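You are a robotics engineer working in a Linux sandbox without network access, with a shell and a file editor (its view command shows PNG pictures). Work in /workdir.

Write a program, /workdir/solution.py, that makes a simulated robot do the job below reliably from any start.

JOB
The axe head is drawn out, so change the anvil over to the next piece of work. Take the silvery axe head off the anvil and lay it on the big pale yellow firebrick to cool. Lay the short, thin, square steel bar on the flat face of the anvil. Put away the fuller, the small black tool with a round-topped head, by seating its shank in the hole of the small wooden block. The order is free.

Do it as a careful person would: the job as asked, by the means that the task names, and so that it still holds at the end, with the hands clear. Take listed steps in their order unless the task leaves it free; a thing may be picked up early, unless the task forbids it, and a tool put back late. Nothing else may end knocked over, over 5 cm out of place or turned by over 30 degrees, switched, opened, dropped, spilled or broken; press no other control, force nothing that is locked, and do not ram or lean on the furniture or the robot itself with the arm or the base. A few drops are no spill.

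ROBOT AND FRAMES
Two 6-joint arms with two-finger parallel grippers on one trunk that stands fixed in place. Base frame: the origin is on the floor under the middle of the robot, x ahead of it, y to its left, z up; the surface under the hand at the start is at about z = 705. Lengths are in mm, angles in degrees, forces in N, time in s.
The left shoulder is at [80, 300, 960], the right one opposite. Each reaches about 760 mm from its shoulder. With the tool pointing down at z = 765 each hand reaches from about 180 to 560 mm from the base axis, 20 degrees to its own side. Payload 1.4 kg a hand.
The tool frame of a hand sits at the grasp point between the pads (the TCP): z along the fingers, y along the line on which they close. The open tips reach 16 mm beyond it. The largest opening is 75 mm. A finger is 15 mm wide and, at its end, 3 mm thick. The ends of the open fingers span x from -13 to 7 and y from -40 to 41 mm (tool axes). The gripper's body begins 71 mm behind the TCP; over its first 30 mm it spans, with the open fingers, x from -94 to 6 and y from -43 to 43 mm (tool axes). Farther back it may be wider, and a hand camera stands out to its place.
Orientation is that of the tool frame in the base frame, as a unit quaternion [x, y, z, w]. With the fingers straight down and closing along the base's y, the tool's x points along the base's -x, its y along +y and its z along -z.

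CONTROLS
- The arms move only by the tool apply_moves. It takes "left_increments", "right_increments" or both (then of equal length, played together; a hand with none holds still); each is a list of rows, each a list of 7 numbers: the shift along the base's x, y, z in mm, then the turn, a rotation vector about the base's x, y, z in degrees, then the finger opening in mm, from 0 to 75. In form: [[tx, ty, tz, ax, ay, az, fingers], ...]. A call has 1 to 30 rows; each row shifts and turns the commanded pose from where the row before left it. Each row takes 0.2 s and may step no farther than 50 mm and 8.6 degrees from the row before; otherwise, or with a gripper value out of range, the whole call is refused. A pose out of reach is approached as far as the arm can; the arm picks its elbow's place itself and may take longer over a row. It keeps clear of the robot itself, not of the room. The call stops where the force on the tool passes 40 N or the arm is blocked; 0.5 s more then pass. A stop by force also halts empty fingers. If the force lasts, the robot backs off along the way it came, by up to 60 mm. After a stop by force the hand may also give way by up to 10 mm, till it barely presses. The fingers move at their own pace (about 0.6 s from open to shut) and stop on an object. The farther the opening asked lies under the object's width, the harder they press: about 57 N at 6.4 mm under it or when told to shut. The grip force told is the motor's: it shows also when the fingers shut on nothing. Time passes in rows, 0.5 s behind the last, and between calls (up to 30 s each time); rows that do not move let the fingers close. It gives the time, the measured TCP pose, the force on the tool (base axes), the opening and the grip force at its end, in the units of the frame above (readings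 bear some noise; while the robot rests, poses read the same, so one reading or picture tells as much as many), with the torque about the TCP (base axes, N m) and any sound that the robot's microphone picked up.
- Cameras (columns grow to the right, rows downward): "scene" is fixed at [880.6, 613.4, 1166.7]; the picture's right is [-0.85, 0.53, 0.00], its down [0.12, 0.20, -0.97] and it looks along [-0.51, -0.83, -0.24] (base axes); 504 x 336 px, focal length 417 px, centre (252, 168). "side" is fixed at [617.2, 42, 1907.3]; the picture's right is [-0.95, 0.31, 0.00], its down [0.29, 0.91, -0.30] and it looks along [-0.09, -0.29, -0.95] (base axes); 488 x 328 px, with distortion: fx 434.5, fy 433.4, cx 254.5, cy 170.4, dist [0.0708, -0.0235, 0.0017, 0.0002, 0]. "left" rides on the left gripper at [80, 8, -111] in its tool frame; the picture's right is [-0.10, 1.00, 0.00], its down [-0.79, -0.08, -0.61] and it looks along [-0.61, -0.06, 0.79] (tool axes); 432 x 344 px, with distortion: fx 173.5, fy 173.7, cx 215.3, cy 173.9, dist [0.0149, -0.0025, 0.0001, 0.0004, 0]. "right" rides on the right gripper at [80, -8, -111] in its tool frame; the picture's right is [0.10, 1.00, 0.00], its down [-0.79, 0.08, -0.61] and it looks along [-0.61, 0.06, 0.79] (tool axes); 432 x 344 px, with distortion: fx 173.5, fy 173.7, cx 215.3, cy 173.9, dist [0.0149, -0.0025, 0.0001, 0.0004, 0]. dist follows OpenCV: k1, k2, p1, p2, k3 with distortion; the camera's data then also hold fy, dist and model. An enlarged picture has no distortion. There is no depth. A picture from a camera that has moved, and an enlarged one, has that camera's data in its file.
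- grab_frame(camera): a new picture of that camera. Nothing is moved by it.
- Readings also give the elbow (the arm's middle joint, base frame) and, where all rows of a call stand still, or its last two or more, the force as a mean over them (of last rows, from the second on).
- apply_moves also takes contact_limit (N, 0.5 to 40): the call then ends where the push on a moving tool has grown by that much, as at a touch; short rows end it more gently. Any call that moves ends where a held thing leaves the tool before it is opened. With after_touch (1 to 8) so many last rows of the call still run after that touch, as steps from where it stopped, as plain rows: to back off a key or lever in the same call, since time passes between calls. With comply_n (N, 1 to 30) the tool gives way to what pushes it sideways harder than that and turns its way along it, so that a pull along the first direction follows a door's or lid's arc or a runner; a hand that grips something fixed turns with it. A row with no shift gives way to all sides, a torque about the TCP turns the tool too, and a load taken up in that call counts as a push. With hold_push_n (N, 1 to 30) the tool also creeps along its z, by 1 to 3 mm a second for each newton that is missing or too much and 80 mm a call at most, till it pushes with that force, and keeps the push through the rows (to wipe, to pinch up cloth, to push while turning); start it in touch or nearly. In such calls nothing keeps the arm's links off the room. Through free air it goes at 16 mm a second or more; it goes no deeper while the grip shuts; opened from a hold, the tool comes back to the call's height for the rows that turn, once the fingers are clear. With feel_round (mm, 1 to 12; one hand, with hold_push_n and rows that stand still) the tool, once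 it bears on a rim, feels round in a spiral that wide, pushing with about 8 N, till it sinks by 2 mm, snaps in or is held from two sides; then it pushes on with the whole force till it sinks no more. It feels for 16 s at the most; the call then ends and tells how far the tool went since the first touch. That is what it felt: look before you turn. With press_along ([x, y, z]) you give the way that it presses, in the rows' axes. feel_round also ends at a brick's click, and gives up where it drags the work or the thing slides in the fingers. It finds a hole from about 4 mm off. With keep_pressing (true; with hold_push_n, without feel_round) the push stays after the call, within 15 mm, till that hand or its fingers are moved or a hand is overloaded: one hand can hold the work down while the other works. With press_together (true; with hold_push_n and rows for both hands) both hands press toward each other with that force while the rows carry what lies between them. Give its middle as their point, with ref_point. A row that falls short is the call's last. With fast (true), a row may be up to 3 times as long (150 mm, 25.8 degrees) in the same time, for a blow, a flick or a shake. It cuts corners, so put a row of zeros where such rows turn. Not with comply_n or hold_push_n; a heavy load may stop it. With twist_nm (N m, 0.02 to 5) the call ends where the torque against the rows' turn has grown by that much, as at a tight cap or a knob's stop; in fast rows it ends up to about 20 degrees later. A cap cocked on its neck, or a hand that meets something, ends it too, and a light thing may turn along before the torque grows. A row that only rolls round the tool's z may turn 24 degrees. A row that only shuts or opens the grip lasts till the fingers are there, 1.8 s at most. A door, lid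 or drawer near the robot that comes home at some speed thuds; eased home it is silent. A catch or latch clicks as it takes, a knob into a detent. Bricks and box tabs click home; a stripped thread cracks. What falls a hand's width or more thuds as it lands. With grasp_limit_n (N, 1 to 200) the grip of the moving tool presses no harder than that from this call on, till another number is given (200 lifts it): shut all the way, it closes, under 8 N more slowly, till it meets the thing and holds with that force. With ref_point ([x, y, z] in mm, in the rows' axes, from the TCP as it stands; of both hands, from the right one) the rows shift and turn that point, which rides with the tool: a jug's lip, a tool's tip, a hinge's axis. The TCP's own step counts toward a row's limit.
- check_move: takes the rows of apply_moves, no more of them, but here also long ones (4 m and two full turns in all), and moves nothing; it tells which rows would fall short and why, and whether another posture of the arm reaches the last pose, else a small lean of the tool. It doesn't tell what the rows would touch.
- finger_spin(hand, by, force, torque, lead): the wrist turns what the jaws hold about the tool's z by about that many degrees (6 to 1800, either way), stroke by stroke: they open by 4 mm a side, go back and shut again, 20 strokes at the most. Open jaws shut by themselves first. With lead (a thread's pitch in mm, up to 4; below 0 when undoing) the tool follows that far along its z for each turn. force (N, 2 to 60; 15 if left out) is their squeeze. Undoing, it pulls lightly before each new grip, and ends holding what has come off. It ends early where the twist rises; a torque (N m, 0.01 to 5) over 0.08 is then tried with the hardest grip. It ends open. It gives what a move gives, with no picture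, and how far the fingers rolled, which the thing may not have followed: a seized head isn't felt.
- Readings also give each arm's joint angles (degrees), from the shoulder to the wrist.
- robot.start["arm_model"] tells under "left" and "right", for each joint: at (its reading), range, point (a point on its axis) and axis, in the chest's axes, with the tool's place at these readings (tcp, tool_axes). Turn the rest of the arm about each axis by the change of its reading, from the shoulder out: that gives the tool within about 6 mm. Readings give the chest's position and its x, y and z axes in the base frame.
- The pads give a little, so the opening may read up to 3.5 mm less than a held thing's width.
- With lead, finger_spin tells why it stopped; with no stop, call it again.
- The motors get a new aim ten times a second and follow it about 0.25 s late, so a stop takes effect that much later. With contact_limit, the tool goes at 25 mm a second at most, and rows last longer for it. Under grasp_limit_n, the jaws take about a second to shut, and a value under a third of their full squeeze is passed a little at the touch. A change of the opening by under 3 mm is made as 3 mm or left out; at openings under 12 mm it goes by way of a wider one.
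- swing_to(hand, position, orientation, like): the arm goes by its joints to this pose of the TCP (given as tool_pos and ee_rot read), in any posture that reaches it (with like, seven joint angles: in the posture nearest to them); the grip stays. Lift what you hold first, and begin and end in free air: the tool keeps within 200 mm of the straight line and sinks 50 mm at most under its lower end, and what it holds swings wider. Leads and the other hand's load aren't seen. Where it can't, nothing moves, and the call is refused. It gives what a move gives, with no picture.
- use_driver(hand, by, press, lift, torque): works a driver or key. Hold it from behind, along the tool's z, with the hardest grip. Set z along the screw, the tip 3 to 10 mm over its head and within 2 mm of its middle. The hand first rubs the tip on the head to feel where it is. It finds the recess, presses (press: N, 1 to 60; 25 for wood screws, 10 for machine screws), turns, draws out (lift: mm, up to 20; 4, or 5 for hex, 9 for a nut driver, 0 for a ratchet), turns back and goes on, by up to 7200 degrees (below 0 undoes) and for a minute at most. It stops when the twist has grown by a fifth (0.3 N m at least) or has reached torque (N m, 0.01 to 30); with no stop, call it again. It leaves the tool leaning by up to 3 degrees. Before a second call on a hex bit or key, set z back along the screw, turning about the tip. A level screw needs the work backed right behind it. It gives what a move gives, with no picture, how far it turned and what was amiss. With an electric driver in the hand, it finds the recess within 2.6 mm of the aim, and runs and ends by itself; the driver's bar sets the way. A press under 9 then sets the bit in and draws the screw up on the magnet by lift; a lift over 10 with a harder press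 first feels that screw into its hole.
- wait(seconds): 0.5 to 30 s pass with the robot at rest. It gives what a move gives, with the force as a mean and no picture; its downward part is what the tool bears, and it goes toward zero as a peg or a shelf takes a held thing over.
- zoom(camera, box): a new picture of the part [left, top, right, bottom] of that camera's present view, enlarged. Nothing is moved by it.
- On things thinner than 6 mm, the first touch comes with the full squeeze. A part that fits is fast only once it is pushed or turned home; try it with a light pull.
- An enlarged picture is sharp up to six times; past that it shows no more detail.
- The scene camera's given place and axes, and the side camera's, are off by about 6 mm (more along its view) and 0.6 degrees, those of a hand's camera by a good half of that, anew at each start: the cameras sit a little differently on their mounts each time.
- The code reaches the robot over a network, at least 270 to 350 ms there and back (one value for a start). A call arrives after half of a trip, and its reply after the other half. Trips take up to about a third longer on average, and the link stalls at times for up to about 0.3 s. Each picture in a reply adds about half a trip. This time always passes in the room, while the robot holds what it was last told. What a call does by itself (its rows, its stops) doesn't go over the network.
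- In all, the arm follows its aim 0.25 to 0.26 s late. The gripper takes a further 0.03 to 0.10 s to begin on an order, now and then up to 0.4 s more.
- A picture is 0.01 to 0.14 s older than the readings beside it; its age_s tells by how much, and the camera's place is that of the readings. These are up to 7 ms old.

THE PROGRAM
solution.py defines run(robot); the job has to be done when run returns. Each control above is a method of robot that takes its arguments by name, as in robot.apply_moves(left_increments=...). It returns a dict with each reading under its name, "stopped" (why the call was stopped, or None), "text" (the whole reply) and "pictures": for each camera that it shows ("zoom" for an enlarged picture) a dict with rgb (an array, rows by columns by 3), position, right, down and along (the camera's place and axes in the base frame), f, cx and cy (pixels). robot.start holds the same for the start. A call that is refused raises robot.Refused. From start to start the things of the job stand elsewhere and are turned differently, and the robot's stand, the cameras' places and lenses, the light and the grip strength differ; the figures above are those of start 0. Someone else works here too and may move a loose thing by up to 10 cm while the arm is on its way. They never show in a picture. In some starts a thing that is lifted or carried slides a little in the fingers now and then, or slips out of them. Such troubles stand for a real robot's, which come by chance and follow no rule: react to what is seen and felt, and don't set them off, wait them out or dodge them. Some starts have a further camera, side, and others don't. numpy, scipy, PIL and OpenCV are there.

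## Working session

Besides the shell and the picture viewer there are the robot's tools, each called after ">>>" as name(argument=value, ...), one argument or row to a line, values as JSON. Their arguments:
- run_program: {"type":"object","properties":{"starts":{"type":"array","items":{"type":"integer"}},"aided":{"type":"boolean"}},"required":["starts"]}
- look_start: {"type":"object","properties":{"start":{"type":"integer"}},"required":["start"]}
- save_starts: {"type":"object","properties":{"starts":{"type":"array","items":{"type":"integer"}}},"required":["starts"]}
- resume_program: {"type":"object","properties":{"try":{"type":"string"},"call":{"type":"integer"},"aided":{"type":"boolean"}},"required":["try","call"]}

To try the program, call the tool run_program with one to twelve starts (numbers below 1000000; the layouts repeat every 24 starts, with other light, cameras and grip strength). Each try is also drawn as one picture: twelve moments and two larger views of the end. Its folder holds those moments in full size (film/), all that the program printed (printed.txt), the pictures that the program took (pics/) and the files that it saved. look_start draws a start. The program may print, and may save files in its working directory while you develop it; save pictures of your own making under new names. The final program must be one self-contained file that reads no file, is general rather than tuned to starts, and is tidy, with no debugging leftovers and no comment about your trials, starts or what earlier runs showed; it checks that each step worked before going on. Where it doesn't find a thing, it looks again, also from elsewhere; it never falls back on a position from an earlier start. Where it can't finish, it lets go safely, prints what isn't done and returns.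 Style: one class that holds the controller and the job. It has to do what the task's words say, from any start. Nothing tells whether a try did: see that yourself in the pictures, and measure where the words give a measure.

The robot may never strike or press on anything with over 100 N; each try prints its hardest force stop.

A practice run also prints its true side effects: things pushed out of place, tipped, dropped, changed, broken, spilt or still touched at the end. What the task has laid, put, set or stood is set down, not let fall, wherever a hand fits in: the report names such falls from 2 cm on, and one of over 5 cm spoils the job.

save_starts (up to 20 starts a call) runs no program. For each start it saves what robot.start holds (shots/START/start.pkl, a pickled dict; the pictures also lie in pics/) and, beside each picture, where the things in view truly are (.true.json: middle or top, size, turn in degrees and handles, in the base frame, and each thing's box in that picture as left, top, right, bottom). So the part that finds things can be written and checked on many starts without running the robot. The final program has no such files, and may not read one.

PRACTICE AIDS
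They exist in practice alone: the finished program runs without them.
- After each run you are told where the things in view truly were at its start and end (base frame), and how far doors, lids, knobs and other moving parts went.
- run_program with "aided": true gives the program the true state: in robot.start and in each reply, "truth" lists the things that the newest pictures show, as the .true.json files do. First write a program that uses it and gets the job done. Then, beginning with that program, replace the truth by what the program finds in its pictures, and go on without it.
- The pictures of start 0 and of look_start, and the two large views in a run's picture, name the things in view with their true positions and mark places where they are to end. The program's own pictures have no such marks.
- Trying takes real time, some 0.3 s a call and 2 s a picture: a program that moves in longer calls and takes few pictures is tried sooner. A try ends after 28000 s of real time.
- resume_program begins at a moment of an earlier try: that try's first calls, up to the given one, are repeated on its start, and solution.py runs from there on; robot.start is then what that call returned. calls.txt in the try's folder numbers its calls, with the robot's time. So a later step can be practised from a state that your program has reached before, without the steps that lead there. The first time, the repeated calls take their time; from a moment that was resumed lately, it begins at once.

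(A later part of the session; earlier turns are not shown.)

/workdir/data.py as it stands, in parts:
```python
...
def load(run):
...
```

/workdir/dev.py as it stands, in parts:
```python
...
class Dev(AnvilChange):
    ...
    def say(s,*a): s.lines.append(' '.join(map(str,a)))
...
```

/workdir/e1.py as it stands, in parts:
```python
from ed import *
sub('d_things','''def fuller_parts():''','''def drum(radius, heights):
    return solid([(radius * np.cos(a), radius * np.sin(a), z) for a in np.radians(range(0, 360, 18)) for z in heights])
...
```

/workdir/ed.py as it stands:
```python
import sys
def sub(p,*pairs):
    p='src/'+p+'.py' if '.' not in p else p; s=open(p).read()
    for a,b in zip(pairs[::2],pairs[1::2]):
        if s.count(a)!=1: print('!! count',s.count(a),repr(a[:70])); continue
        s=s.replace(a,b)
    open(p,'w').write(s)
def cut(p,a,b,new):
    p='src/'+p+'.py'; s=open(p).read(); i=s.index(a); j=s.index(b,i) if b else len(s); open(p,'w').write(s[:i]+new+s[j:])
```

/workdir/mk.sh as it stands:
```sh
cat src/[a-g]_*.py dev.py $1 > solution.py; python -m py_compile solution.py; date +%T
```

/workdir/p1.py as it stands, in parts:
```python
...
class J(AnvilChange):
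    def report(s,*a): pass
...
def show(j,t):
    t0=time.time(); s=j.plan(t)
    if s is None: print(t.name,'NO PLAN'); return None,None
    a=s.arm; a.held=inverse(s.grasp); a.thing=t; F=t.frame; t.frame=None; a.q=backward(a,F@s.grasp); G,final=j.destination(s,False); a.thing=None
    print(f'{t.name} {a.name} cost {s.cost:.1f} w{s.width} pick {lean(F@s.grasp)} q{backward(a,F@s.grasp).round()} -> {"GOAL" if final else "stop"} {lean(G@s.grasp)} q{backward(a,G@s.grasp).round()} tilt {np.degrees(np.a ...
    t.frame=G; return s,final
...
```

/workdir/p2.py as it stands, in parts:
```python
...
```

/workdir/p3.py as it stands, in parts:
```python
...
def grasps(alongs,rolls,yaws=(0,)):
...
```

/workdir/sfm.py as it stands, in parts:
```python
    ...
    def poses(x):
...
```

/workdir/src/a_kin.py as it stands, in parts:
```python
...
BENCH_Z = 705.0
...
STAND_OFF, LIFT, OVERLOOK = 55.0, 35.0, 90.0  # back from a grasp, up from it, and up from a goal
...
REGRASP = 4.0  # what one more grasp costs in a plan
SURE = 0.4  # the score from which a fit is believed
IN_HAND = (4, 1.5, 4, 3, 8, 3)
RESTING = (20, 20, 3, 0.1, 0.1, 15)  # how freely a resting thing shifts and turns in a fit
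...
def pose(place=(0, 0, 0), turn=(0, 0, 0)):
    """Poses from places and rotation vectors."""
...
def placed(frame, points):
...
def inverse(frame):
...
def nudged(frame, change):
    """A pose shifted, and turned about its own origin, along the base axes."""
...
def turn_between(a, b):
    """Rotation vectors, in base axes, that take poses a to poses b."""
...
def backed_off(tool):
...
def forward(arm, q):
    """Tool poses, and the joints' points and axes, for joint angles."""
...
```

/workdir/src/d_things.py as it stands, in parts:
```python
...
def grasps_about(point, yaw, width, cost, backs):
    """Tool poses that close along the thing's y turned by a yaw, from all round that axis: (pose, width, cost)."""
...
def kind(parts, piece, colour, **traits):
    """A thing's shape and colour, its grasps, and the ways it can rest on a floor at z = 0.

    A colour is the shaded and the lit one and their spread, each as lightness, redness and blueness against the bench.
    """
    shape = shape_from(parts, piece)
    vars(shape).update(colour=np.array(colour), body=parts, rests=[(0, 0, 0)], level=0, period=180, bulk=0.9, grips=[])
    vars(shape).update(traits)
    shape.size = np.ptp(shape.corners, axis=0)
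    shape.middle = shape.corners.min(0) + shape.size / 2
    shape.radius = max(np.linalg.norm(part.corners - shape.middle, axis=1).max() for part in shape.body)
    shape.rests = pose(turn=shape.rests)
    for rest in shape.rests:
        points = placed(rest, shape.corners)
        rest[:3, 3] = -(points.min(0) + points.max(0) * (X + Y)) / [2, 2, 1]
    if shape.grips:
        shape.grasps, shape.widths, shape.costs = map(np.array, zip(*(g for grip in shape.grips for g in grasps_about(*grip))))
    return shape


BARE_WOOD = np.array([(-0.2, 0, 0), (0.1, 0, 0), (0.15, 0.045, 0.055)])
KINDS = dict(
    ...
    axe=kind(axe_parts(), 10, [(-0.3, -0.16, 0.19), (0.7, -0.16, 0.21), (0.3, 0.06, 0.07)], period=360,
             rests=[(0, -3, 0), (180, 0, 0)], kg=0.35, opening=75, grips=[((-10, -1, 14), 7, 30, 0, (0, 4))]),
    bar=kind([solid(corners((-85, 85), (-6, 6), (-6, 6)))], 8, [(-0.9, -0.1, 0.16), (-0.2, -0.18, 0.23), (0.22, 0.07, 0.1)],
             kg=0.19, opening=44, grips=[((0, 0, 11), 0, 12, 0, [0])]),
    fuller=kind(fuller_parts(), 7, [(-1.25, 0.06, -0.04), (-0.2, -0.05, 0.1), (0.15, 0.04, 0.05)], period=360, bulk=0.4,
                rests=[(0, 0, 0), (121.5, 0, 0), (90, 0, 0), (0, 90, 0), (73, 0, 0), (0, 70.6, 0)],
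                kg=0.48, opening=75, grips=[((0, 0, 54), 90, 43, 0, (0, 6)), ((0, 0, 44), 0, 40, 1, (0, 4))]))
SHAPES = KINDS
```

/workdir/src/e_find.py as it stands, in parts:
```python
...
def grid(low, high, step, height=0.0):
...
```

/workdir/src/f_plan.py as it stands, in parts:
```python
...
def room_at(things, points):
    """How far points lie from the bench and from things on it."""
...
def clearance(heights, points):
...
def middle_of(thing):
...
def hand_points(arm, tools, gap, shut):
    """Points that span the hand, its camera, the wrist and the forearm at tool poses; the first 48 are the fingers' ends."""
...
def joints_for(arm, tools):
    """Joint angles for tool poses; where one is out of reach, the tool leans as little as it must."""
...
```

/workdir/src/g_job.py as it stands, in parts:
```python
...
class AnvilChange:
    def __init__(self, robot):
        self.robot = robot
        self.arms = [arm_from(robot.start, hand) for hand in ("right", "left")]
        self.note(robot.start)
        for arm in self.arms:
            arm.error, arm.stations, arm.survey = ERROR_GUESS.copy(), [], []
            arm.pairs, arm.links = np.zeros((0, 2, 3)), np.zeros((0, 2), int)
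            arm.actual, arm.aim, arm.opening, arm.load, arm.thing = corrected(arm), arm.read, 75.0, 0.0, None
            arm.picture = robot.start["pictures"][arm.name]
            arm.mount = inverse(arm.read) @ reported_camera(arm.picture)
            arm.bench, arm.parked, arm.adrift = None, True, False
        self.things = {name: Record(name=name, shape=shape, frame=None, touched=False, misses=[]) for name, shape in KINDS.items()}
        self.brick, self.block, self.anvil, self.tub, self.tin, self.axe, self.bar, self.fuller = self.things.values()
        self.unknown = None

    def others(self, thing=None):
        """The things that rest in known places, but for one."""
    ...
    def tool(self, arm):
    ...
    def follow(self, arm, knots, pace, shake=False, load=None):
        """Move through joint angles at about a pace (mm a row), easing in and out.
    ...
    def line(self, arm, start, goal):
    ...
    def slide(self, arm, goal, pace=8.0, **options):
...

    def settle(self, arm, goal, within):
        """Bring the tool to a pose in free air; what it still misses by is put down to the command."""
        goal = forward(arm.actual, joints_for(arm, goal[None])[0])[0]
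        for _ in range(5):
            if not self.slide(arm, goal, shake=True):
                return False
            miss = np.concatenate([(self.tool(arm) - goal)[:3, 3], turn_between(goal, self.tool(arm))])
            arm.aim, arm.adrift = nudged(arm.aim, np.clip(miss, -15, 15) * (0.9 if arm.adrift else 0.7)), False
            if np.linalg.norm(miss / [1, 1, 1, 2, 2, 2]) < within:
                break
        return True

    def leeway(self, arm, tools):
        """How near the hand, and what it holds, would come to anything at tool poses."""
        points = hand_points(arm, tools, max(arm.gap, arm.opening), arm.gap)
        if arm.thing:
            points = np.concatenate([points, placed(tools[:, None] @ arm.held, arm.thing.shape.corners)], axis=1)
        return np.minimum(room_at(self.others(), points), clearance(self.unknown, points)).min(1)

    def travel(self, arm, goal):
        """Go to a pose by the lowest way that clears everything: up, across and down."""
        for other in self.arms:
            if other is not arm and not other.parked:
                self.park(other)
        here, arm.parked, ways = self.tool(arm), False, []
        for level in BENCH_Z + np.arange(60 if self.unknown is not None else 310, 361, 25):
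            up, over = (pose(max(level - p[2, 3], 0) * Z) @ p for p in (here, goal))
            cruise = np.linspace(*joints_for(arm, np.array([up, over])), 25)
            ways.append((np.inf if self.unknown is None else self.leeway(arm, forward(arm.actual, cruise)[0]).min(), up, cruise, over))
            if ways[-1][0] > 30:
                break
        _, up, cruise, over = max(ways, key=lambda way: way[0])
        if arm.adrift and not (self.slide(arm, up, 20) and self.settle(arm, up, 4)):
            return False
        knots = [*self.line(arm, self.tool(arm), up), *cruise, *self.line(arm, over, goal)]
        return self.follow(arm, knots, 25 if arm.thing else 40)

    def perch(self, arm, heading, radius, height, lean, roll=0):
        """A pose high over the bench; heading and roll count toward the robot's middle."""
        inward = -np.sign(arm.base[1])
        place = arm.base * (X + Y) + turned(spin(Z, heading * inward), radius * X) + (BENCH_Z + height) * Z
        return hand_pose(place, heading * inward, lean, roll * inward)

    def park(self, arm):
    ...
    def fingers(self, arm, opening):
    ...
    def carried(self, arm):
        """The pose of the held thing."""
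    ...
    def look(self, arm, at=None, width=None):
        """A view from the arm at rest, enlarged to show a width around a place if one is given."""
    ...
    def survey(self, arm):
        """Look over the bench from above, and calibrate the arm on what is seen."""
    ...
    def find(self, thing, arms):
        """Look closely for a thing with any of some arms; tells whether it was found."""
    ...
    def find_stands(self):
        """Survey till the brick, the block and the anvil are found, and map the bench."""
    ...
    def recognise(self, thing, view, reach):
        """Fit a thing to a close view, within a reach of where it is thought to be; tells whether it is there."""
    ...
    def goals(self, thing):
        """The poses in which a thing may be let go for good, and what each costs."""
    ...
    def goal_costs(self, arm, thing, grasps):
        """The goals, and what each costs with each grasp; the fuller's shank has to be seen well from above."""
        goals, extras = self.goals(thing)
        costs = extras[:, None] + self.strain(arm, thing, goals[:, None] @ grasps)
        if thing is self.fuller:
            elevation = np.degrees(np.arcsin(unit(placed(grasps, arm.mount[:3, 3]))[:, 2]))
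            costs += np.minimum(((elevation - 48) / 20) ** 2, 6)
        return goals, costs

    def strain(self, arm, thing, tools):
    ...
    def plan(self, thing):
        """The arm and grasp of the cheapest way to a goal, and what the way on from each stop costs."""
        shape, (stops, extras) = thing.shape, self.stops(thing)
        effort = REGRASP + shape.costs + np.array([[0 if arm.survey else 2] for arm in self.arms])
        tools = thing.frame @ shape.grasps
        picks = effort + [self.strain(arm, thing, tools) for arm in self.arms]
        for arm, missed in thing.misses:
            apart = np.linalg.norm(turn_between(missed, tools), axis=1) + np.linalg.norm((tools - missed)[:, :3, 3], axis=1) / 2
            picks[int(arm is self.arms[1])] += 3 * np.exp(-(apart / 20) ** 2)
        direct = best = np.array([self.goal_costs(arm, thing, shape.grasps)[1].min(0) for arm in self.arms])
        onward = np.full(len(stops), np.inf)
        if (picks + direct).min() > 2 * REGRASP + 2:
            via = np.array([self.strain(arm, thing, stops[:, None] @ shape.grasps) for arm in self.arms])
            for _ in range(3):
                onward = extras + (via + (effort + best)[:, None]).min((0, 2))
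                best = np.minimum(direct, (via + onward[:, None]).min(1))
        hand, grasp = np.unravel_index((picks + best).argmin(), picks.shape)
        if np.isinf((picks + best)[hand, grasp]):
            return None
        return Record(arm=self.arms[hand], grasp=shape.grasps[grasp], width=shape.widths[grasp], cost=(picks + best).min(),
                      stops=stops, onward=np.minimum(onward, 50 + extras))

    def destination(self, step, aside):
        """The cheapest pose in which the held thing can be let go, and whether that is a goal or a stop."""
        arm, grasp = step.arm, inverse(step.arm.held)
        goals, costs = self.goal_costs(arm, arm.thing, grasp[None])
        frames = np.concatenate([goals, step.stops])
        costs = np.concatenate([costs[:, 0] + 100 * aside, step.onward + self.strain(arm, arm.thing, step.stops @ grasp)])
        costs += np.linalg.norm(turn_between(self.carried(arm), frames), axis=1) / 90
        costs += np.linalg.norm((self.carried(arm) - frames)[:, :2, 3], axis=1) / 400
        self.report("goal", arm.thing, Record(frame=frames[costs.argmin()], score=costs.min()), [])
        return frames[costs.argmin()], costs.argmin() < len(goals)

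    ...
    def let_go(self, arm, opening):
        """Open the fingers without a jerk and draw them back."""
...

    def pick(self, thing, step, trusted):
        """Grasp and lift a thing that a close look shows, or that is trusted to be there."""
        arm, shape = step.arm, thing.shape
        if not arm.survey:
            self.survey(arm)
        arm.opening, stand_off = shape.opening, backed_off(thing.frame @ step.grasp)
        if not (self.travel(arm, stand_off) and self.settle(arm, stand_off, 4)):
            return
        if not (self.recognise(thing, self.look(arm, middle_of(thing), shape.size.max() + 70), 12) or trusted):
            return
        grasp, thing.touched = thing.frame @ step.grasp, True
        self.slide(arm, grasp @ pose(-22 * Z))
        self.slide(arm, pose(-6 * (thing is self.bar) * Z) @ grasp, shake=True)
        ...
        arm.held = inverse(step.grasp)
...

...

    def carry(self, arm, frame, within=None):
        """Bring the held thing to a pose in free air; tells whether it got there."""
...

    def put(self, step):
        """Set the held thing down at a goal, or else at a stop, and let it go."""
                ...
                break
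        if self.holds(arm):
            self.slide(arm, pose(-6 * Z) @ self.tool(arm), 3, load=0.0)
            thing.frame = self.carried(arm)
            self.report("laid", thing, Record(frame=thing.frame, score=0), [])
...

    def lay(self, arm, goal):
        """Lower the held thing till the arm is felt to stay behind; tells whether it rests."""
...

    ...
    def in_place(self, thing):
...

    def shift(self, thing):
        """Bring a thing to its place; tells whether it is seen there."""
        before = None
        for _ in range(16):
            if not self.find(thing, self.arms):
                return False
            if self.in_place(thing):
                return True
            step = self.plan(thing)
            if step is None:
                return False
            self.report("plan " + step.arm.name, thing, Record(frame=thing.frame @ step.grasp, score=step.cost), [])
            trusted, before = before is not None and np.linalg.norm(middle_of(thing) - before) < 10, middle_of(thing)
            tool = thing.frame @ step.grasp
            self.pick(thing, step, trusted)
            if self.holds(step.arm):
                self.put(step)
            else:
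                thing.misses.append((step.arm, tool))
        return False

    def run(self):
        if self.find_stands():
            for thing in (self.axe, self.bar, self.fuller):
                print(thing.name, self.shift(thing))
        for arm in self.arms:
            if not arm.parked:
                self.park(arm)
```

View /workdir/pics/a.png

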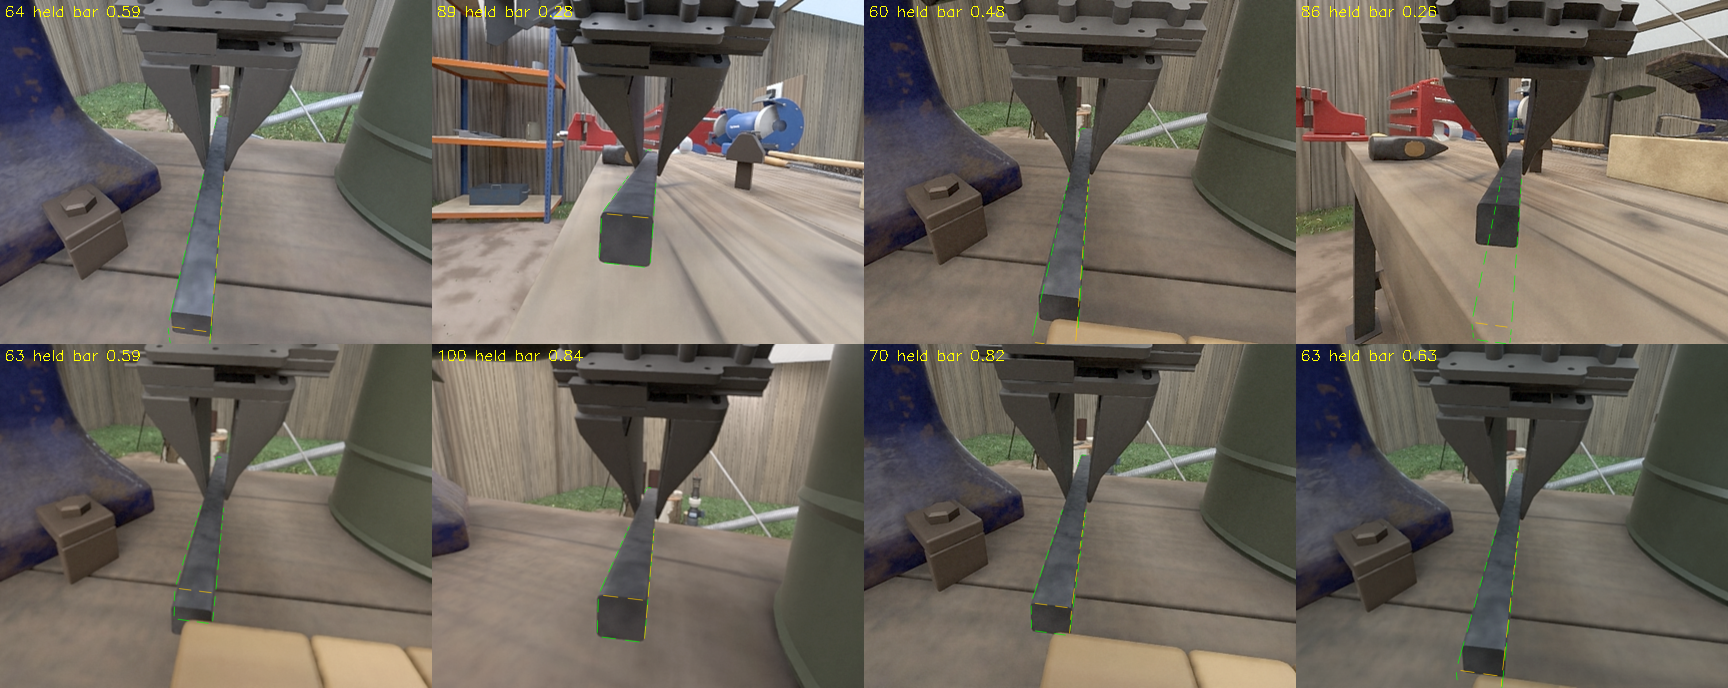

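```bash
cd /workdir && cat > e3.py <<'E'
from ed import *
sub('d_things','''level=0, period=180, bulk=0.9, grips=[])
''','''level=0, period=180, bulk=0.9, grips=[],
                       skews=[(0, 0)])
''',
'''for g in grasps_about(*grip))))
''','''for g in grasps_about(*grip))))
        along, roll = np.array(shape.skews, float).T
        shape.skews = pose(np.outer(along, X) + np.outer(np.abs(np.sin(np.radians(roll))), 24 * Z), np.outer(roll, X))
        shape.skew_costs = np.abs(along) / 14 + np.abs(roll) / 6 + 2 * (roll != 0)
''',
'''grips=[((0, 0, 11), 0, 12, 0, [0])]),''','''grips=[((0, 0, 11), 0, 12, 0, [0])],
             skews=list(product((-55, 0, 55), range(-28, 29, 7)))),''',
'''as lightness, redness and blueness against the bench.
''','''as lightness, redness and blueness against the bench.
    In a tight spot a grasp may be skewed: shifted along the thing's x and rolled about it.
''')
cut('g_job','    def settle(','    def perch(','''    def settle(self, arm, goal, within):
        """Bring the tool to a pose in free air; tells whether it got there without touching anything.

        What the tool still misses the pose by is put down to the command.
        """
        goal = forward(arm.actual, joints_for(arm, goal[None])[0])[0]
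        for _ in range(5):
            if not self.slide(arm, goal, shake=True):
                return False
            miss = np.concatenate([(self.tool(arm) - goal)[:3, 3], turn_between(goal, self.tool(arm))])
            self.say("   miss", arm.adrift, miss)
            if np.linalg.norm(miss[:3]) > TOUCH and not arm.adrift:
                arm.adrift = True
                return False
            arm.aim, arm.adrift = nudged(arm.aim, np.clip(miss, -20, 20) * (0.9 if arm.adrift else 0.7)), False
            if np.linalg.norm(miss / [1, 1, 1, 2, 2, 2]) < within:
                break
        return True

    def extent(self, arm, tools):
        """Points that span the hand, and what it holds, at tool poses."""
        points = hand_points(arm, tools, max(arm.gap, arm.opening), arm.gap)
        if arm.thing:
            held = arm.thing.shape.middles[::3]
            points = np.concatenate([points, placed(tools[:, None] @ arm.held, held)], axis=1)
        return points

    def leeway(self, arm, tools):
        points = self.extent(arm, tools)
        return np.minimum(room_at(self.others(), points), clearance(self.unknown, points)).min(1)

    def side_step(self, arm):
        """The nearest pose at the tool's height from which it can rise without catching on anything."""
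        points, rooms = self.extent(arm, self.tool(arm)[None])[0], []
        steps = sorted(grid((-60, -60), (61, 61), 15).reshape(-1, 3), key=np.linalg.norm)
        for step in steps:
            way = np.array([step / 2 + 10 * Z, *(step + np.outer(range(10, 260, 12), Z))])
            rooms.append(room_at(self.others(), points + way[:, None]).min())
            if rooms[-1] > 8:
                break
        return pose(steps[np.argmax(rooms)]) @ self.tool(arm)

    def travel(self, arm, goal):
        """Go to a pose by the lowest way that clears everything: up, across and down."""
        for other in self.arms:
            if other is not arm and not other.parked:
                self.park(other)
        aside, arm.parked, ways = self.side_step(arm), False, []
        if np.abs(aside - self.tool(arm)).max() > 1:
            self.say("   side step", (aside - self.tool(arm))[:3, 3])
            self.slide(arm, pose(10 * Z) @ aside, shake=True)
        for level in BENCH_Z + np.arange(60 if self.unknown is not None else 310, 361, 25):
            up, over = (pose(max(level - p[2, 3], 0) * Z) @ p for p in (aside, goal))
            cruise = np.linspace(*joints_for(arm, np.array([up, over])), 25)
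            ways.append((np.inf if self.unknown is None else self.leeway(arm, forward(arm.actual, cruise)[0]).min(), up, cruise, over))
            if ways[-1][0] > 30:
                break
        _, up, cruise, over = max(ways, key=lambda way: way[0])
        if arm.adrift and not (self.slide(arm, up, 20) and self.settle(arm, up, 4)):
            return False
        knots = [*self.line(arm, self.tool(arm), up), *cruise, *self.line(arm, over, goal)]
        return self.follow(arm, knots, 25 if arm.thing else 40)

''')
sub('a_kin','''IN_HAND =''','''TOUCH = 16.0  # a tool that ends this far from its aim is held up by something
IN_HAND =''')
sub('g_job','''        goals, extras = self.goals(thing)
''','''        goals, extras = self.goals(thing)
        extras[room_at(self.others(thing), placed(goals, thing.shape.middle)) < -2] = np.inf
''')
cut('g_job','        tools = thing.frame @ shape.grasps\n','    def destination(','''        approaches = shape.skews[:, None] @ shape.grasps
        tools = thing.frame @ approaches
        picks = effort[:, None] + shape.skew_costs[:, None] + [self.strain(arm, thing, tools) for arm in self.arms]
        for arm, missed in thing.misses:
            apart = np.linalg.norm(turn_between(missed, tools), axis=-1) + np.linalg.norm((tools - missed)[..., :3, 3], axis=-1) / 2
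            picks[int(arm is self.arms[1])] += 3 * np.exp(-(apart / 20) ** 2)
        direct = best = np.array([self.goal_costs(arm, thing, shape.grasps)[1].min(0) for arm in self.arms])
        onward = np.full(len(stops), np.inf)
        if (picks + direct[:, None]).min() > 2 * REGRASP + 2:
            via = np.array([self.strain(arm, thing, stops[:, None] @ shape.grasps) for arm in self.arms])
            for _ in range(3):
                onward = extras + (via + (effort + best)[:, None]).min((0, 2))
                best = np.minimum(direct, (via + onward[:, None]).min(1))
        costs = picks + best[:, None]
        if np.isinf(costs.min()):
            return None
        hand, skew, grasp = np.unravel_index(costs.argmin(), costs.shape)
        return Record(arm=self.arms[hand], approach=approaches[skew, grasp], grasp=shape.grasps[grasp], width=shape.widths[grasp],
                      cost=costs.min(),
                      stops=stops, onward=np.minimum(onward, 50 + extras))

''')
cut('g_job','    def pick(','    def carry(','''    def reach_for(self, thing, step, trusted):
        """Bring the open fingers round a thing that close looks show, or that is trusted to be there."""
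        arm, width = step.arm, thing.shape.size.max() + 70
        if not arm.survey:
            self.survey(arm)
        arm.opening, stand_off = thing.shape.opening, backed_off(thing.frame @ step.approach)
        if not (self.travel(arm, stand_off) and self.settle(arm, stand_off, 4)):
            return False
        if not (self.recognise(thing, self.look(arm, middle_of(thing), width), 12) or trusted):
            return False
        tool, thing.touched = thing.frame @ step.approach, True
        self.slide(arm, tool @ pose(-22 * Z))
        self.slide(arm, pose(-6 * (thing is self.bar) * Z) @ tool, shake=True)
        self.say("   arrive", (self.tool(arm) - tool)[:3, 3])
        arrived = np.linalg.norm((self.tool(arm) - tool)[:3, 3]) < TOUCH
        if not (arrived and (self.recognise(thing, self.look(arm, middle_of(thing), 1.3 * width), 4) or trusted)):
            self.let_go(arm, arm.opening)
            return False
        if thing is self.bar:  # narrowed fingers get further down on a thin thing
            self.fingers(arm, 24)
            self.slide(arm, pose(-7 * Z) @ tool, shake=True)
        return True

    def pick(self, thing, step):
        """Grasp and lift the thing between the fingers."""
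        arm = step.arm
        self.report("grasp", thing, Record(frame=self.tool(arm) @ inverse(step.approach), score=0), [])
        arm.held = inverse(step.grasp)
        arm.held[[0, 2], 3] = (inverse(self.tool(arm)) @ thing.frame)[[0, 2], 3]
        self.fingers(arm, 0)
        if abs(arm.gap - step.width) > 0.3 * step.width + 2:
            return self.let_go(arm, thing.shape.opening)
        arm.thing, thing.frame = thing, None
        self.slide(arm, self.tool(arm), load=thing.shape.kg)
        self.slide(arm, pose(LIFT * Z) @ self.tool(arm), 6)

    def below(self, arm):
        """The pose in which the held thing would come to rest straight below the hand."""
        frames = pose(np.outer(range(0, -500, -4), Z)) @ self.carried(arm)
        return frames[np.argmax(room_at(self.others(), placed(frames[:, None], arm.thing.shape.middles)).min(1) < 2)]

    def holds(self, arm):
        """Whether the thing is still in the hand; one that has slipped out is thought to lie below it."""
        if arm.thing and arm.gap < 4:
            arm.thing.frame = self.below(arm)
            self.let_go(arm, arm.thing.shape.opening)
        return arm.thing is not None

    def release(self, arm):
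        """Give the held thing's weight to what it rests on, and let it go."""
        if self.holds(arm):
            self.slide(arm, pose(-6 * Z) @ self.tool(arm), 3, load=0.0)
            arm.thing.frame = self.carried(arm)
            self.report("laid", arm.thing, Record(frame=arm.thing.frame, score=0), [])
            self.let_go(arm, arm.thing.shape.opening)

''')
cut('g_job','''                break
        if self.holds(arm):
            self.slide(arm, pose(-6''','    def lay(','''                return self.release(arm)

''')
cut('g_job','    def shift(','','''    def shift(self, thing):
        """Bring a thing to its place; tells whether it is seen there."""
        before = None
        for _ in range(12):
            if thing is self.axe and thing.touched:
                self.find(self.brick, self.arms)
            if not self.find(thing, self.arms):
                return False
            if self.in_place(thing):
                return True
            step = self.plan(thing)
            if step is None:
                return False
            self.report("plan " + step.arm.name, thing, Record(frame=thing.frame @ step.approach, score=step.cost, change=step.approach @ inverse(step.grasp)), [])
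            trusted, before = before is not None and np.linalg.norm(middle_of(thing) - before) < 10, middle_of(thing)
            tool, self.checked = thing.frame @ step.approach, False
            if self.reach_for(thing, step, trusted):
                self.pick(thing, step)
            if self.holds(step.arm):
                self.put(step)
                self.empty(step.arm)
            else:
                thing.misses.append((step.arm, tool))
        return False

    def empty(self, arm):
        """Set down, where it is, whatever the hand still holds."""
        if self.holds(arm):
            self.lay(arm, self.below(arm))
            self.release(arm)

    def run(self):
        """Go through the three things until a round finds nothing more to handle."""
        undone = work = [self.axe, self.bar, self.fuller]
        try:
            for _ in range(3 if self.find_stands() else 0):
                self.checked = True
                undone = [thing for thing in work if not self.shift(thing)]
                if self.checked:
                    break
        except self.robot.Refused as refusal:
            print("The robot refused a call:", refusal)
        for arm in self.arms:
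            self.empty(arm)
            if not arm.parked:
                self.park(arm)
        for thing in undone:
            print(f"Not done: {thing.shape.task}.")
''')
sub('d_things',"kg=0.35, opening=75,",'task="the axe head is not seen on the firebrick", kg=0.35, opening=75,\n            ',
"kg=0.19, opening=44,",'task="the bar is not seen on the anvil", kg=0.19, opening=44,',
"kg=0.48, opening=75,",'task="the fuller is not seen seated in its block", kg=0.48, opening=75,\n               ')
sub('g_job','''        self.unknown = None
''','''        self.unknown, self.checked = None, False
''')
sub('p1.py',"a=s.arm; a.held=inverse(s.grasp)","s.grasp=s.approach; a=s.arm; a.held=inverse(s.grasp)")
E
python e3.py; sh mk.sh; python p2.py; sed -n '/def put/,/def lay/p' src/g_job.py; cat runs/015_start3/calls.txt | sed -n '52,66p' | cut -c1-150
```

```text
03:46:52
009_start1 [ 495. -141.  705.]
axe right cost 5.8 w30 pick [ 710. -325.  934.] lean 60 head 18 q[ -7.  51.  60.  12.  69. -13.] -> GOAL [ 471. -150.  787.] lean 63 head 52 q[  9.  35. 135. -45.  52. -24.] tilt 3 2.2s
bar right cost 9.2 w12 pick [ 580. -453.  722.] lean 30 head -45 q[-14.  62.  72.  19. 105.  28.] -> GOAL [ 669. -332.  947.] lean 45 head -9 q[-2. 49. 51. 35. 95.  5.] tilt 15 3.6s
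fuller right cost 7.9 w40 pick [534.  85. 752.] lean 45 head 0 q[ 45.  70.  55.  20. 120.  35.] -> GOAL [ 458. -387.  763.] lean 45 head -45 q[ -4.  32. 130. -19. 117.  31.] tilt 0 1.5s
009_start2 [ 495. -212.  705.]
axe right cost 6.4 w30 pick [ 707. -397.  936.] lean 60 head 18 q[-14.  54.  53.  17.  62. -18.] -> GOAL [ 477. -215.  789.] lean 63 head 52 q[ -3.  34. 133. -36.  44. -33.] tilt 3 2.0s
bar right cost 9.9 w12 pick [ 541. -484.  722.] lean 45 head -45 q[-16.  52. 102. -16. 110.  21.] -> GOAL [ 634. -374.  937.] lean 45 head -29 q[ -4.  42.  65.  31. 108.  18.] tilt 0 2.8s
fuller right cost 6.5 w43 pick [537.  14. 759.] lean 35 head 90 q[ 28.  72.  44.  46.  60. -57.] -> GOAL [ 460. -460.  767.] lean 35 head -45 q[-18.  34. 117.  -4. 105.  22.] tilt 0 1.3s
009_start14 [ 530. -177.  705.]
axe right cost 6.6 w30 pick [ 746. -360.  934.] lean 70 head 18 q[-11.  58.  55.  -0.  63. -11.] -> GOAL [ 506. -186.  787.] lean 73 head 52 q[ -0.  44. 130. -58.  41. -21.] tilt 3 2.0s
bar right cost 11.2 w12 pick [ 576. -449.  722.] lean 45 head -45 q[-11.  56.  93.  -9. 113.  26.] -> GOAL [ 665. -348.  936.] lean 48 head -19 q[ -2.  46.  61.  27. 103.  12.] tilt 3 2.8s
fuller right cost 7.8 w40 pick [570.  49. 752.] lean 45 head 0 q[ 39.  70.  55.  18. 117.  30.] -> GOAL [ 493. -422.  763.] lean 45 head -45 q[ -9.  37. 120. -16. 114.  27.] tilt 0 0.9s
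    def put(self, step):
        """Set the held thing down at a goal, or else at a stop, and let it go."""
        arm, thing = step.arm, step.arm.thing
        stand = {"axe": self.brick, "fuller": self.block}.get(thing.name)
        for attempt in range(7):
            if not self.holds(arm):
                return
            self.refit_held(arm)
            goal, final = self.destination(step, attempt > 3)
            if not self.carry(arm, pose(OVERLOOK * Z) @ goal):
                continue
            if final and stand and not self.recognise(stand, self.look(arm, middle_of(stand), stand.shape.size[0] + 90), 12):
                self.find(stand, [arm])
                if attempt < 2:
                    continue
            self.refit_held(arm)
            goal, final = self.destination(step, attempt > 3)
            if (self.seat if final and thing is self.fuller else self.lay)(arm, goal):
                return self.release(arm)

    def lay(self, arm, goal):
52 194.7 s apply_moves
53 200.1 s apply_moves
54 200.4 s zoom
55 205.5 s apply_moves
56 212.3 s apply_moves
57 214.2 s apply_moves
58 215.6 s apply_moves
59 217.6 s apply_moves
60 223.1 s apply_moves
61 227.5 s apply_moves
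62 227.9 s zoom
63 230.7 s apply_moves
64 231.1 s zoom
65 238.4 s apply_moves
66 244.0 s apply_moves
```

```bash
cd /workdir && python - <<'E'
from ed import *
sub('d_things','np.abs(along) / 14','np.abs(along) / 8')
E
sh mk.sh; python p2.py | grep bar
```

```text
03:47:26
bar right cost 9.2 w12 pick [ 580. -453.  722.] lean 30 head -45 q[-14.  62.  72.  19. 105.  28.] -> GOAL [ 669. -332.  947.] lean 45 head -9 q[-2. 49. 51. 35. 95.  5.] tilt 15 3.2s
bar right cost 10.1 w12 pick [ 580. -523.  722.] lean 30 head -45 q[-21.  67.  63.  22. 102.  21.] -> stop [360.  28. 722.] lean 30 head 30 q[ 49.  45. 109.  -3. 100.  17.] tilt 0 3.5s
bar right cost 4.8 w12 pick [360.  28. 722.] lean 45 head 30 q[ 52.  43. 124. -31. 105.  16.] -> GOAL [ 681. -401.  941.] lean 51 head 1 q[-11.  49.  56.  25.  81.  -8.] tilt 6 3.1s
bar right cost 11.4 w12 pick [ 615. -488.  722.] lean 30 head -45 q[-17.  74.  49.  31. 104.  25.] -> stop [392.  84. 722.] lean 30 head 30 q[ 51.  55.  89.   9. 100.  18.] tilt 0 3.9s
bar right cost 5.9 w12 pick [392.  84. 722.] lean 50 head 30 q[ 54.  51. 110. -29. 108.  16.] -> GOAL [ 716. -366.  941.] lean 56 head 1 q[-7. 54. 50. 20. 83. -5.] tilt 6 3.0s
```

>>> run_program(
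  starts=[3,5,7,8],
  aided=true,
)

```text
start 3: the program ran to its end; ended at 525 s after 149 calls; force stops 0; side effects: none; picture: runs/016_start3/film.png
truly, at the start (base frame, mm): axe head forging middle [712.0, -335.0, 926.0], turned -169.0 degrees; yellow firebrick middle [495.0, -141.0, 737.0], turned -135.0 degrees; short square bar middle [580.0, -453.0, 711.0], turned -45.0 degrees; anvil face top [682.0, -331.0, 920.0], turned -79.0 degrees; bottom fuller middle [537.0, 85.0, 740.0], turned -90.0 degrees; hole in the wooden block top [460.0, -389.0, 714.0], turned -135.0 degrees; lid middle [385.0, -470.0, 781.0], turned -135.0 degrees; borax tub middle [385.0, -470.0, 744.0], turned -135.0 degrees; cross-pein hammer middle [665.0, 396.0, 721.0], turned -135.0 degrees; oil tin lid middle [477.0, -598.0, 910.0], turned -135.0 degrees; quench oil tin middle [477.0, -598.0, 800.0], turned -135.0 degrees; ball-pein hammer middle [154.0, -115.0, 717.0], turned -135.0 degrees; forge door middle [166.0, -661.0, 887.0], turned to 0.0 degrees (shut 0.0, open 100.0)
truly, at the end (base frame, mm): axe head forging middle [480.0, -160.0, 781.0], turned -137.0 degrees; yellow firebrick middle [495.0, -141.0, 737.0], turned -135.0 degrees; short square bar middle [676.0, -335.0, 926.0], turned 1.0 degrees; anvil face top [682.0, -331.0, 920.0], turned -79.0 degrees; bottom fuller middle [460.0, -389.0, 749.0], turned -134.0 degrees; hole in the wooden block top [460.0, -389.0, 714.0], turned -135.0 degrees; cross-pein hammer middle [665.0, 396.0, 721.0], turned -135.0 degrees; lid middle [385.0, -470.0, 781.0], turned -135.0 degrees; oil tin lid middle [477.0, -598.0, 910.0], turned -135.0 degrees; borax tub middle [385.0, -470.0, 744.0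], turned -135.0 degrees; quench oil tin middle [477.0, -598.0, 800.0], turned -135.0 degrees; forge door middle [166.0, -661.0, 887.0], turned to 0.0 degrees (shut 0.0, open 100.0)
truly, parts that move: forge door turns from 0 (shut) to 100 (open) degrees: 0 at the start, 0 to 0 on the way, 0 at the end; calliper leg turns from 0 (shut) to 60 (open) degrees: 0 at the start, 0 to 0 on the way, 0 at the end
calls 149 stops 0 cpu 99

start 5: the program ran to its end; ended at 661 s after 197 calls; force stops 0; side effects: none; picture: runs/016_start5/film.png
truly, at the start (base frame, mm): axe head forging middle [748.0, -370.0, 926.0], turned -169.0 degrees; yellow firebrick middle [530.0, -177.0, 737.0], turned -135.0 degrees; short square bar middle [615.0, -488.0, 711.0], turned -45.0 degrees; anvil face top [717.0, -366.0, 920.0], turned -79.0 degrees; bottom fuller middle [573.0, 49.0, 740.0], turned -90.0 degrees; hole in the wooden block top [495.0, -424.0, 714.0], turned -135.0 degrees; lid middle [421.0, -506.0, 781.0], turned -135.0 degrees; borax tub middle [421.0, -506.0, 744.0], turned -135.0 degrees; cross-pein hammer middle [700.0, 361.0, 721.0], turned -135.0 degrees; ball-pein hammer middle [189.0, -150.0, 717.0], turned -135.0 degrees; oil tin lid middle [513.0, -633.0, 910.0], turned -135.0 degrees; quench oil tin middle [513.0, -633.0, 800.0], turned -135.0 degrees; forge door middle [202.0, -696.0, 887.0], turned to 0.0 degrees (shut 0.0, open 100.0)
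truly, at the end (base frame, mm): axe head forging middle [517.0, -189.0, 781.0], turned -137.0 degrees; yellow firebrick middle [530.0, -177.0, 737.0], turned -135.0 degrees; short square bar middle [715.0, -366.0, 926.0], turned -20.0 degrees; anvil face top [717.0, -366.0, 920.0], turned -79.0 degrees; bottom fuller middle [496.0, -424.0, 749.0], turned -134.0 degrees; hole in the wooden block top [495.0, -424.0, 714.0], turned -135.0 degrees; cross-pein hammer middle [700.0, 361.0, 721.0], turned -135.0 degrees; lid middle [421.0, -506.0, 781.0], turned -135.0 degrees; oil tin lid middle [513.0, -633.0, 910.0], turned -135.0 degrees; borax tub middle [421.0, -506.0, 744.0], turned -135.0 degrees; forge door middle [202.0, -696.0, 887.0], turned to 0.0 degrees (shut 0.0, open 100.0); quench oil tin middle [513.0, -633.0, 800.0], turned -135.0 degrees; ball-pein hammer middle [189.0, -150.0, 717.0], turned -135.0 degrees
truly, parts that move: forge door turns from 0 (shut) to 100 (open) degrees: 0 at the start, 0 to 0 on the way, 0 at the end; calliper leg turns from 0 (shut) to 60 (open) degrees: 0 at the start, 0 to 0 on the way, 0 at the end
calls 197 stops 0 cpu 128

start 7: the program ran to its end; ended at 695 s after 191 calls; force stops 0; side effects: none; picture: runs/016_start7/film.png
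truly, at the start (base frame, mm): axe head forging middle [712.0, -406.0, 926.0], turned -169.0 degrees; yellow firebrick middle [495.0, -212.0, 737.0], turned -135.0 degrees; short square bar middle [580.0, -523.0, 711.0], turned -45.0 degrees; anvil face top [682.0, -401.0, 920.0], turned -79.0 degrees; bottom fuller middle [537.0, 14.0, 740.0], turned -90.0 degrees; hole in the wooden block top [460.0, -460.0, 714.0], turned -135.0 degrees; cross-pein hammer middle [665.0, 326.0, 721.0], turned -135.0 degrees; lid middle [385.0, -541.0, 781.0], turned -135.0 degrees; borax tub middle [385.0, -541.0, 744.0], turned -135.0 degrees; ball-pein hammer middle [154.0, -186.0, 717.0], turned -135.0 degrees; oil tin lid middle [477.0, -668.0, 910.0], turned -135.0 degrees; quench oil tin middle [477.0, -668.0, 800.0], turned -135.0 degrees
truly, at the end (base frame, mm): axe head forging middle [483.0, -228.0, 781.0], turned -136.0 degrees; yellow firebrick middle [495.0, -212.0, 737.0], turned -135.0 degrees; short square bar middle [677.0, -403.0, 926.0], turned -11.0 degrees; anvil face top [682.0, -401.0, 920.0], turned -79.0 degrees; bottom fuller middle [460.0, -460.0, 749.0], turned 135.0 degrees; hole in the wooden block top [460.0, -460.0, 714.0], turned -135.0 degrees; cross-pein hammer middle [665.0, 326.0, 721.0], turned -135.0 degrees; lid middle [385.0, -541.0, 781.0], turned -135.0 degrees; oil tin lid middle [477.0, -668.0, 910.0], turned -135.0 degrees; borax tub middle [385.0, -541.0, 744.0], turned -135.0 degrees; quench oil tin middle [477.0, -668.0, 800.0], turned -135.0 degrees; forge door middle [166.0, -732.0, 887.0], turned to 0.0 degrees (shut 0.0, open 100.0)
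truly, parts that move: forge door turns from 0 (shut) to 100 (open) degrees: 0 at the start, 0 to 0 on the way, 0 at the end
calls 191 stops 0 cpu 129

start 8: the program ran to its end; ended at 2363 s after 653 calls; force stops 0; side effects: none; picture: runs/016_start8/film.png
truly, at the start (base frame, mm): axe head forging middle [712.0, -335.0, 926.0], turned -169.0 degrees; yellow firebrick middle [495.0, -141.0, 737.0], turned -135.0 degrees; short square bar middle [580.0, -453.0, 711.0], turned -45.0 degrees; anvil face top [682.0, -331.0, 920.0], turned -79.0 degrees; bottom fuller middle [537.0, 85.0, 740.0], turned -90.0 degrees; hole in the wooden block top [460.0, -389.0, 714.0], turned -135.0 degrees; lid middle [385.0, -470.0, 781.0], turned -135.0 degrees; borax tub middle [385.0, -470.0, 744.0], turned -135.0 degrees; cross-pein hammer middle [665.0, 396.0, 721.0], turned -135.0 degrees; oil tin lid middle [477.0, -598.0, 910.0], turned -135.0 degrees; quench oil tin middle [477.0, -598.0, 800.0], turned -135.0 degrees; ball-pein hammer middle [154.0, -115.0, 717.0], turned -135.0 degrees; forge door middle [166.0, -661.0, 887.0], turned to 0.0 degrees (shut 0.0, open 100.0)
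truly, at the end (base frame, mm): axe head forging middle [489.0, -152.0, 781.0], turned -131.0 degrees; yellow firebrick middle [495.0, -141.0, 737.0], turned -135.0 degrees; short square bar middle [670.0, -331.0, 926.0], turned 1.0 degrees; anvil face top [682.0, -331.0, 920.0], turned -79.0 degrees; bottom fuller middle [520.0, -339.0, 725.0], turned -137.0 degrees; hole in the wooden block top [460.0, -389.0, 714.0], turned -135.0 degrees; lid middle [380.0, -477.0, 781.0], turned -137.0 degrees; oil tin lid middle [477.0, -598.0, 910.0], turned -135.0 degrees; borax tub middle [380.0, -477.0, 744.0], turned -137.0 degrees; quench oil tin middle [477.0, -598.0, 800.0], turned -135.0 degrees; forge door middle [166.0, -661.0, 887.0], turned to 0.0 degrees (shut 0.0, open 100.0); cross-pein hammer middle [665.0, 396.0, 721.0], turned -135.0 degrees
truly, parts that move: forge door turns from 0 (shut) to 100 (open) degrees: 0 at the start, 0 to 0 on the way, 0 at the end; vice jaw slides from 0 (shut) to 80 (open) mm: 0 at the start, 0 to 0 on the way, 0 at the end; vice screw bar turns from 0 (shut) to 200 (open) degrees: 0 at the start, 0 to 0 on the way, 0 at the end
Not done: the fuller is not seen seated in its block.
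calls 653 stops 15 cpu 591
```

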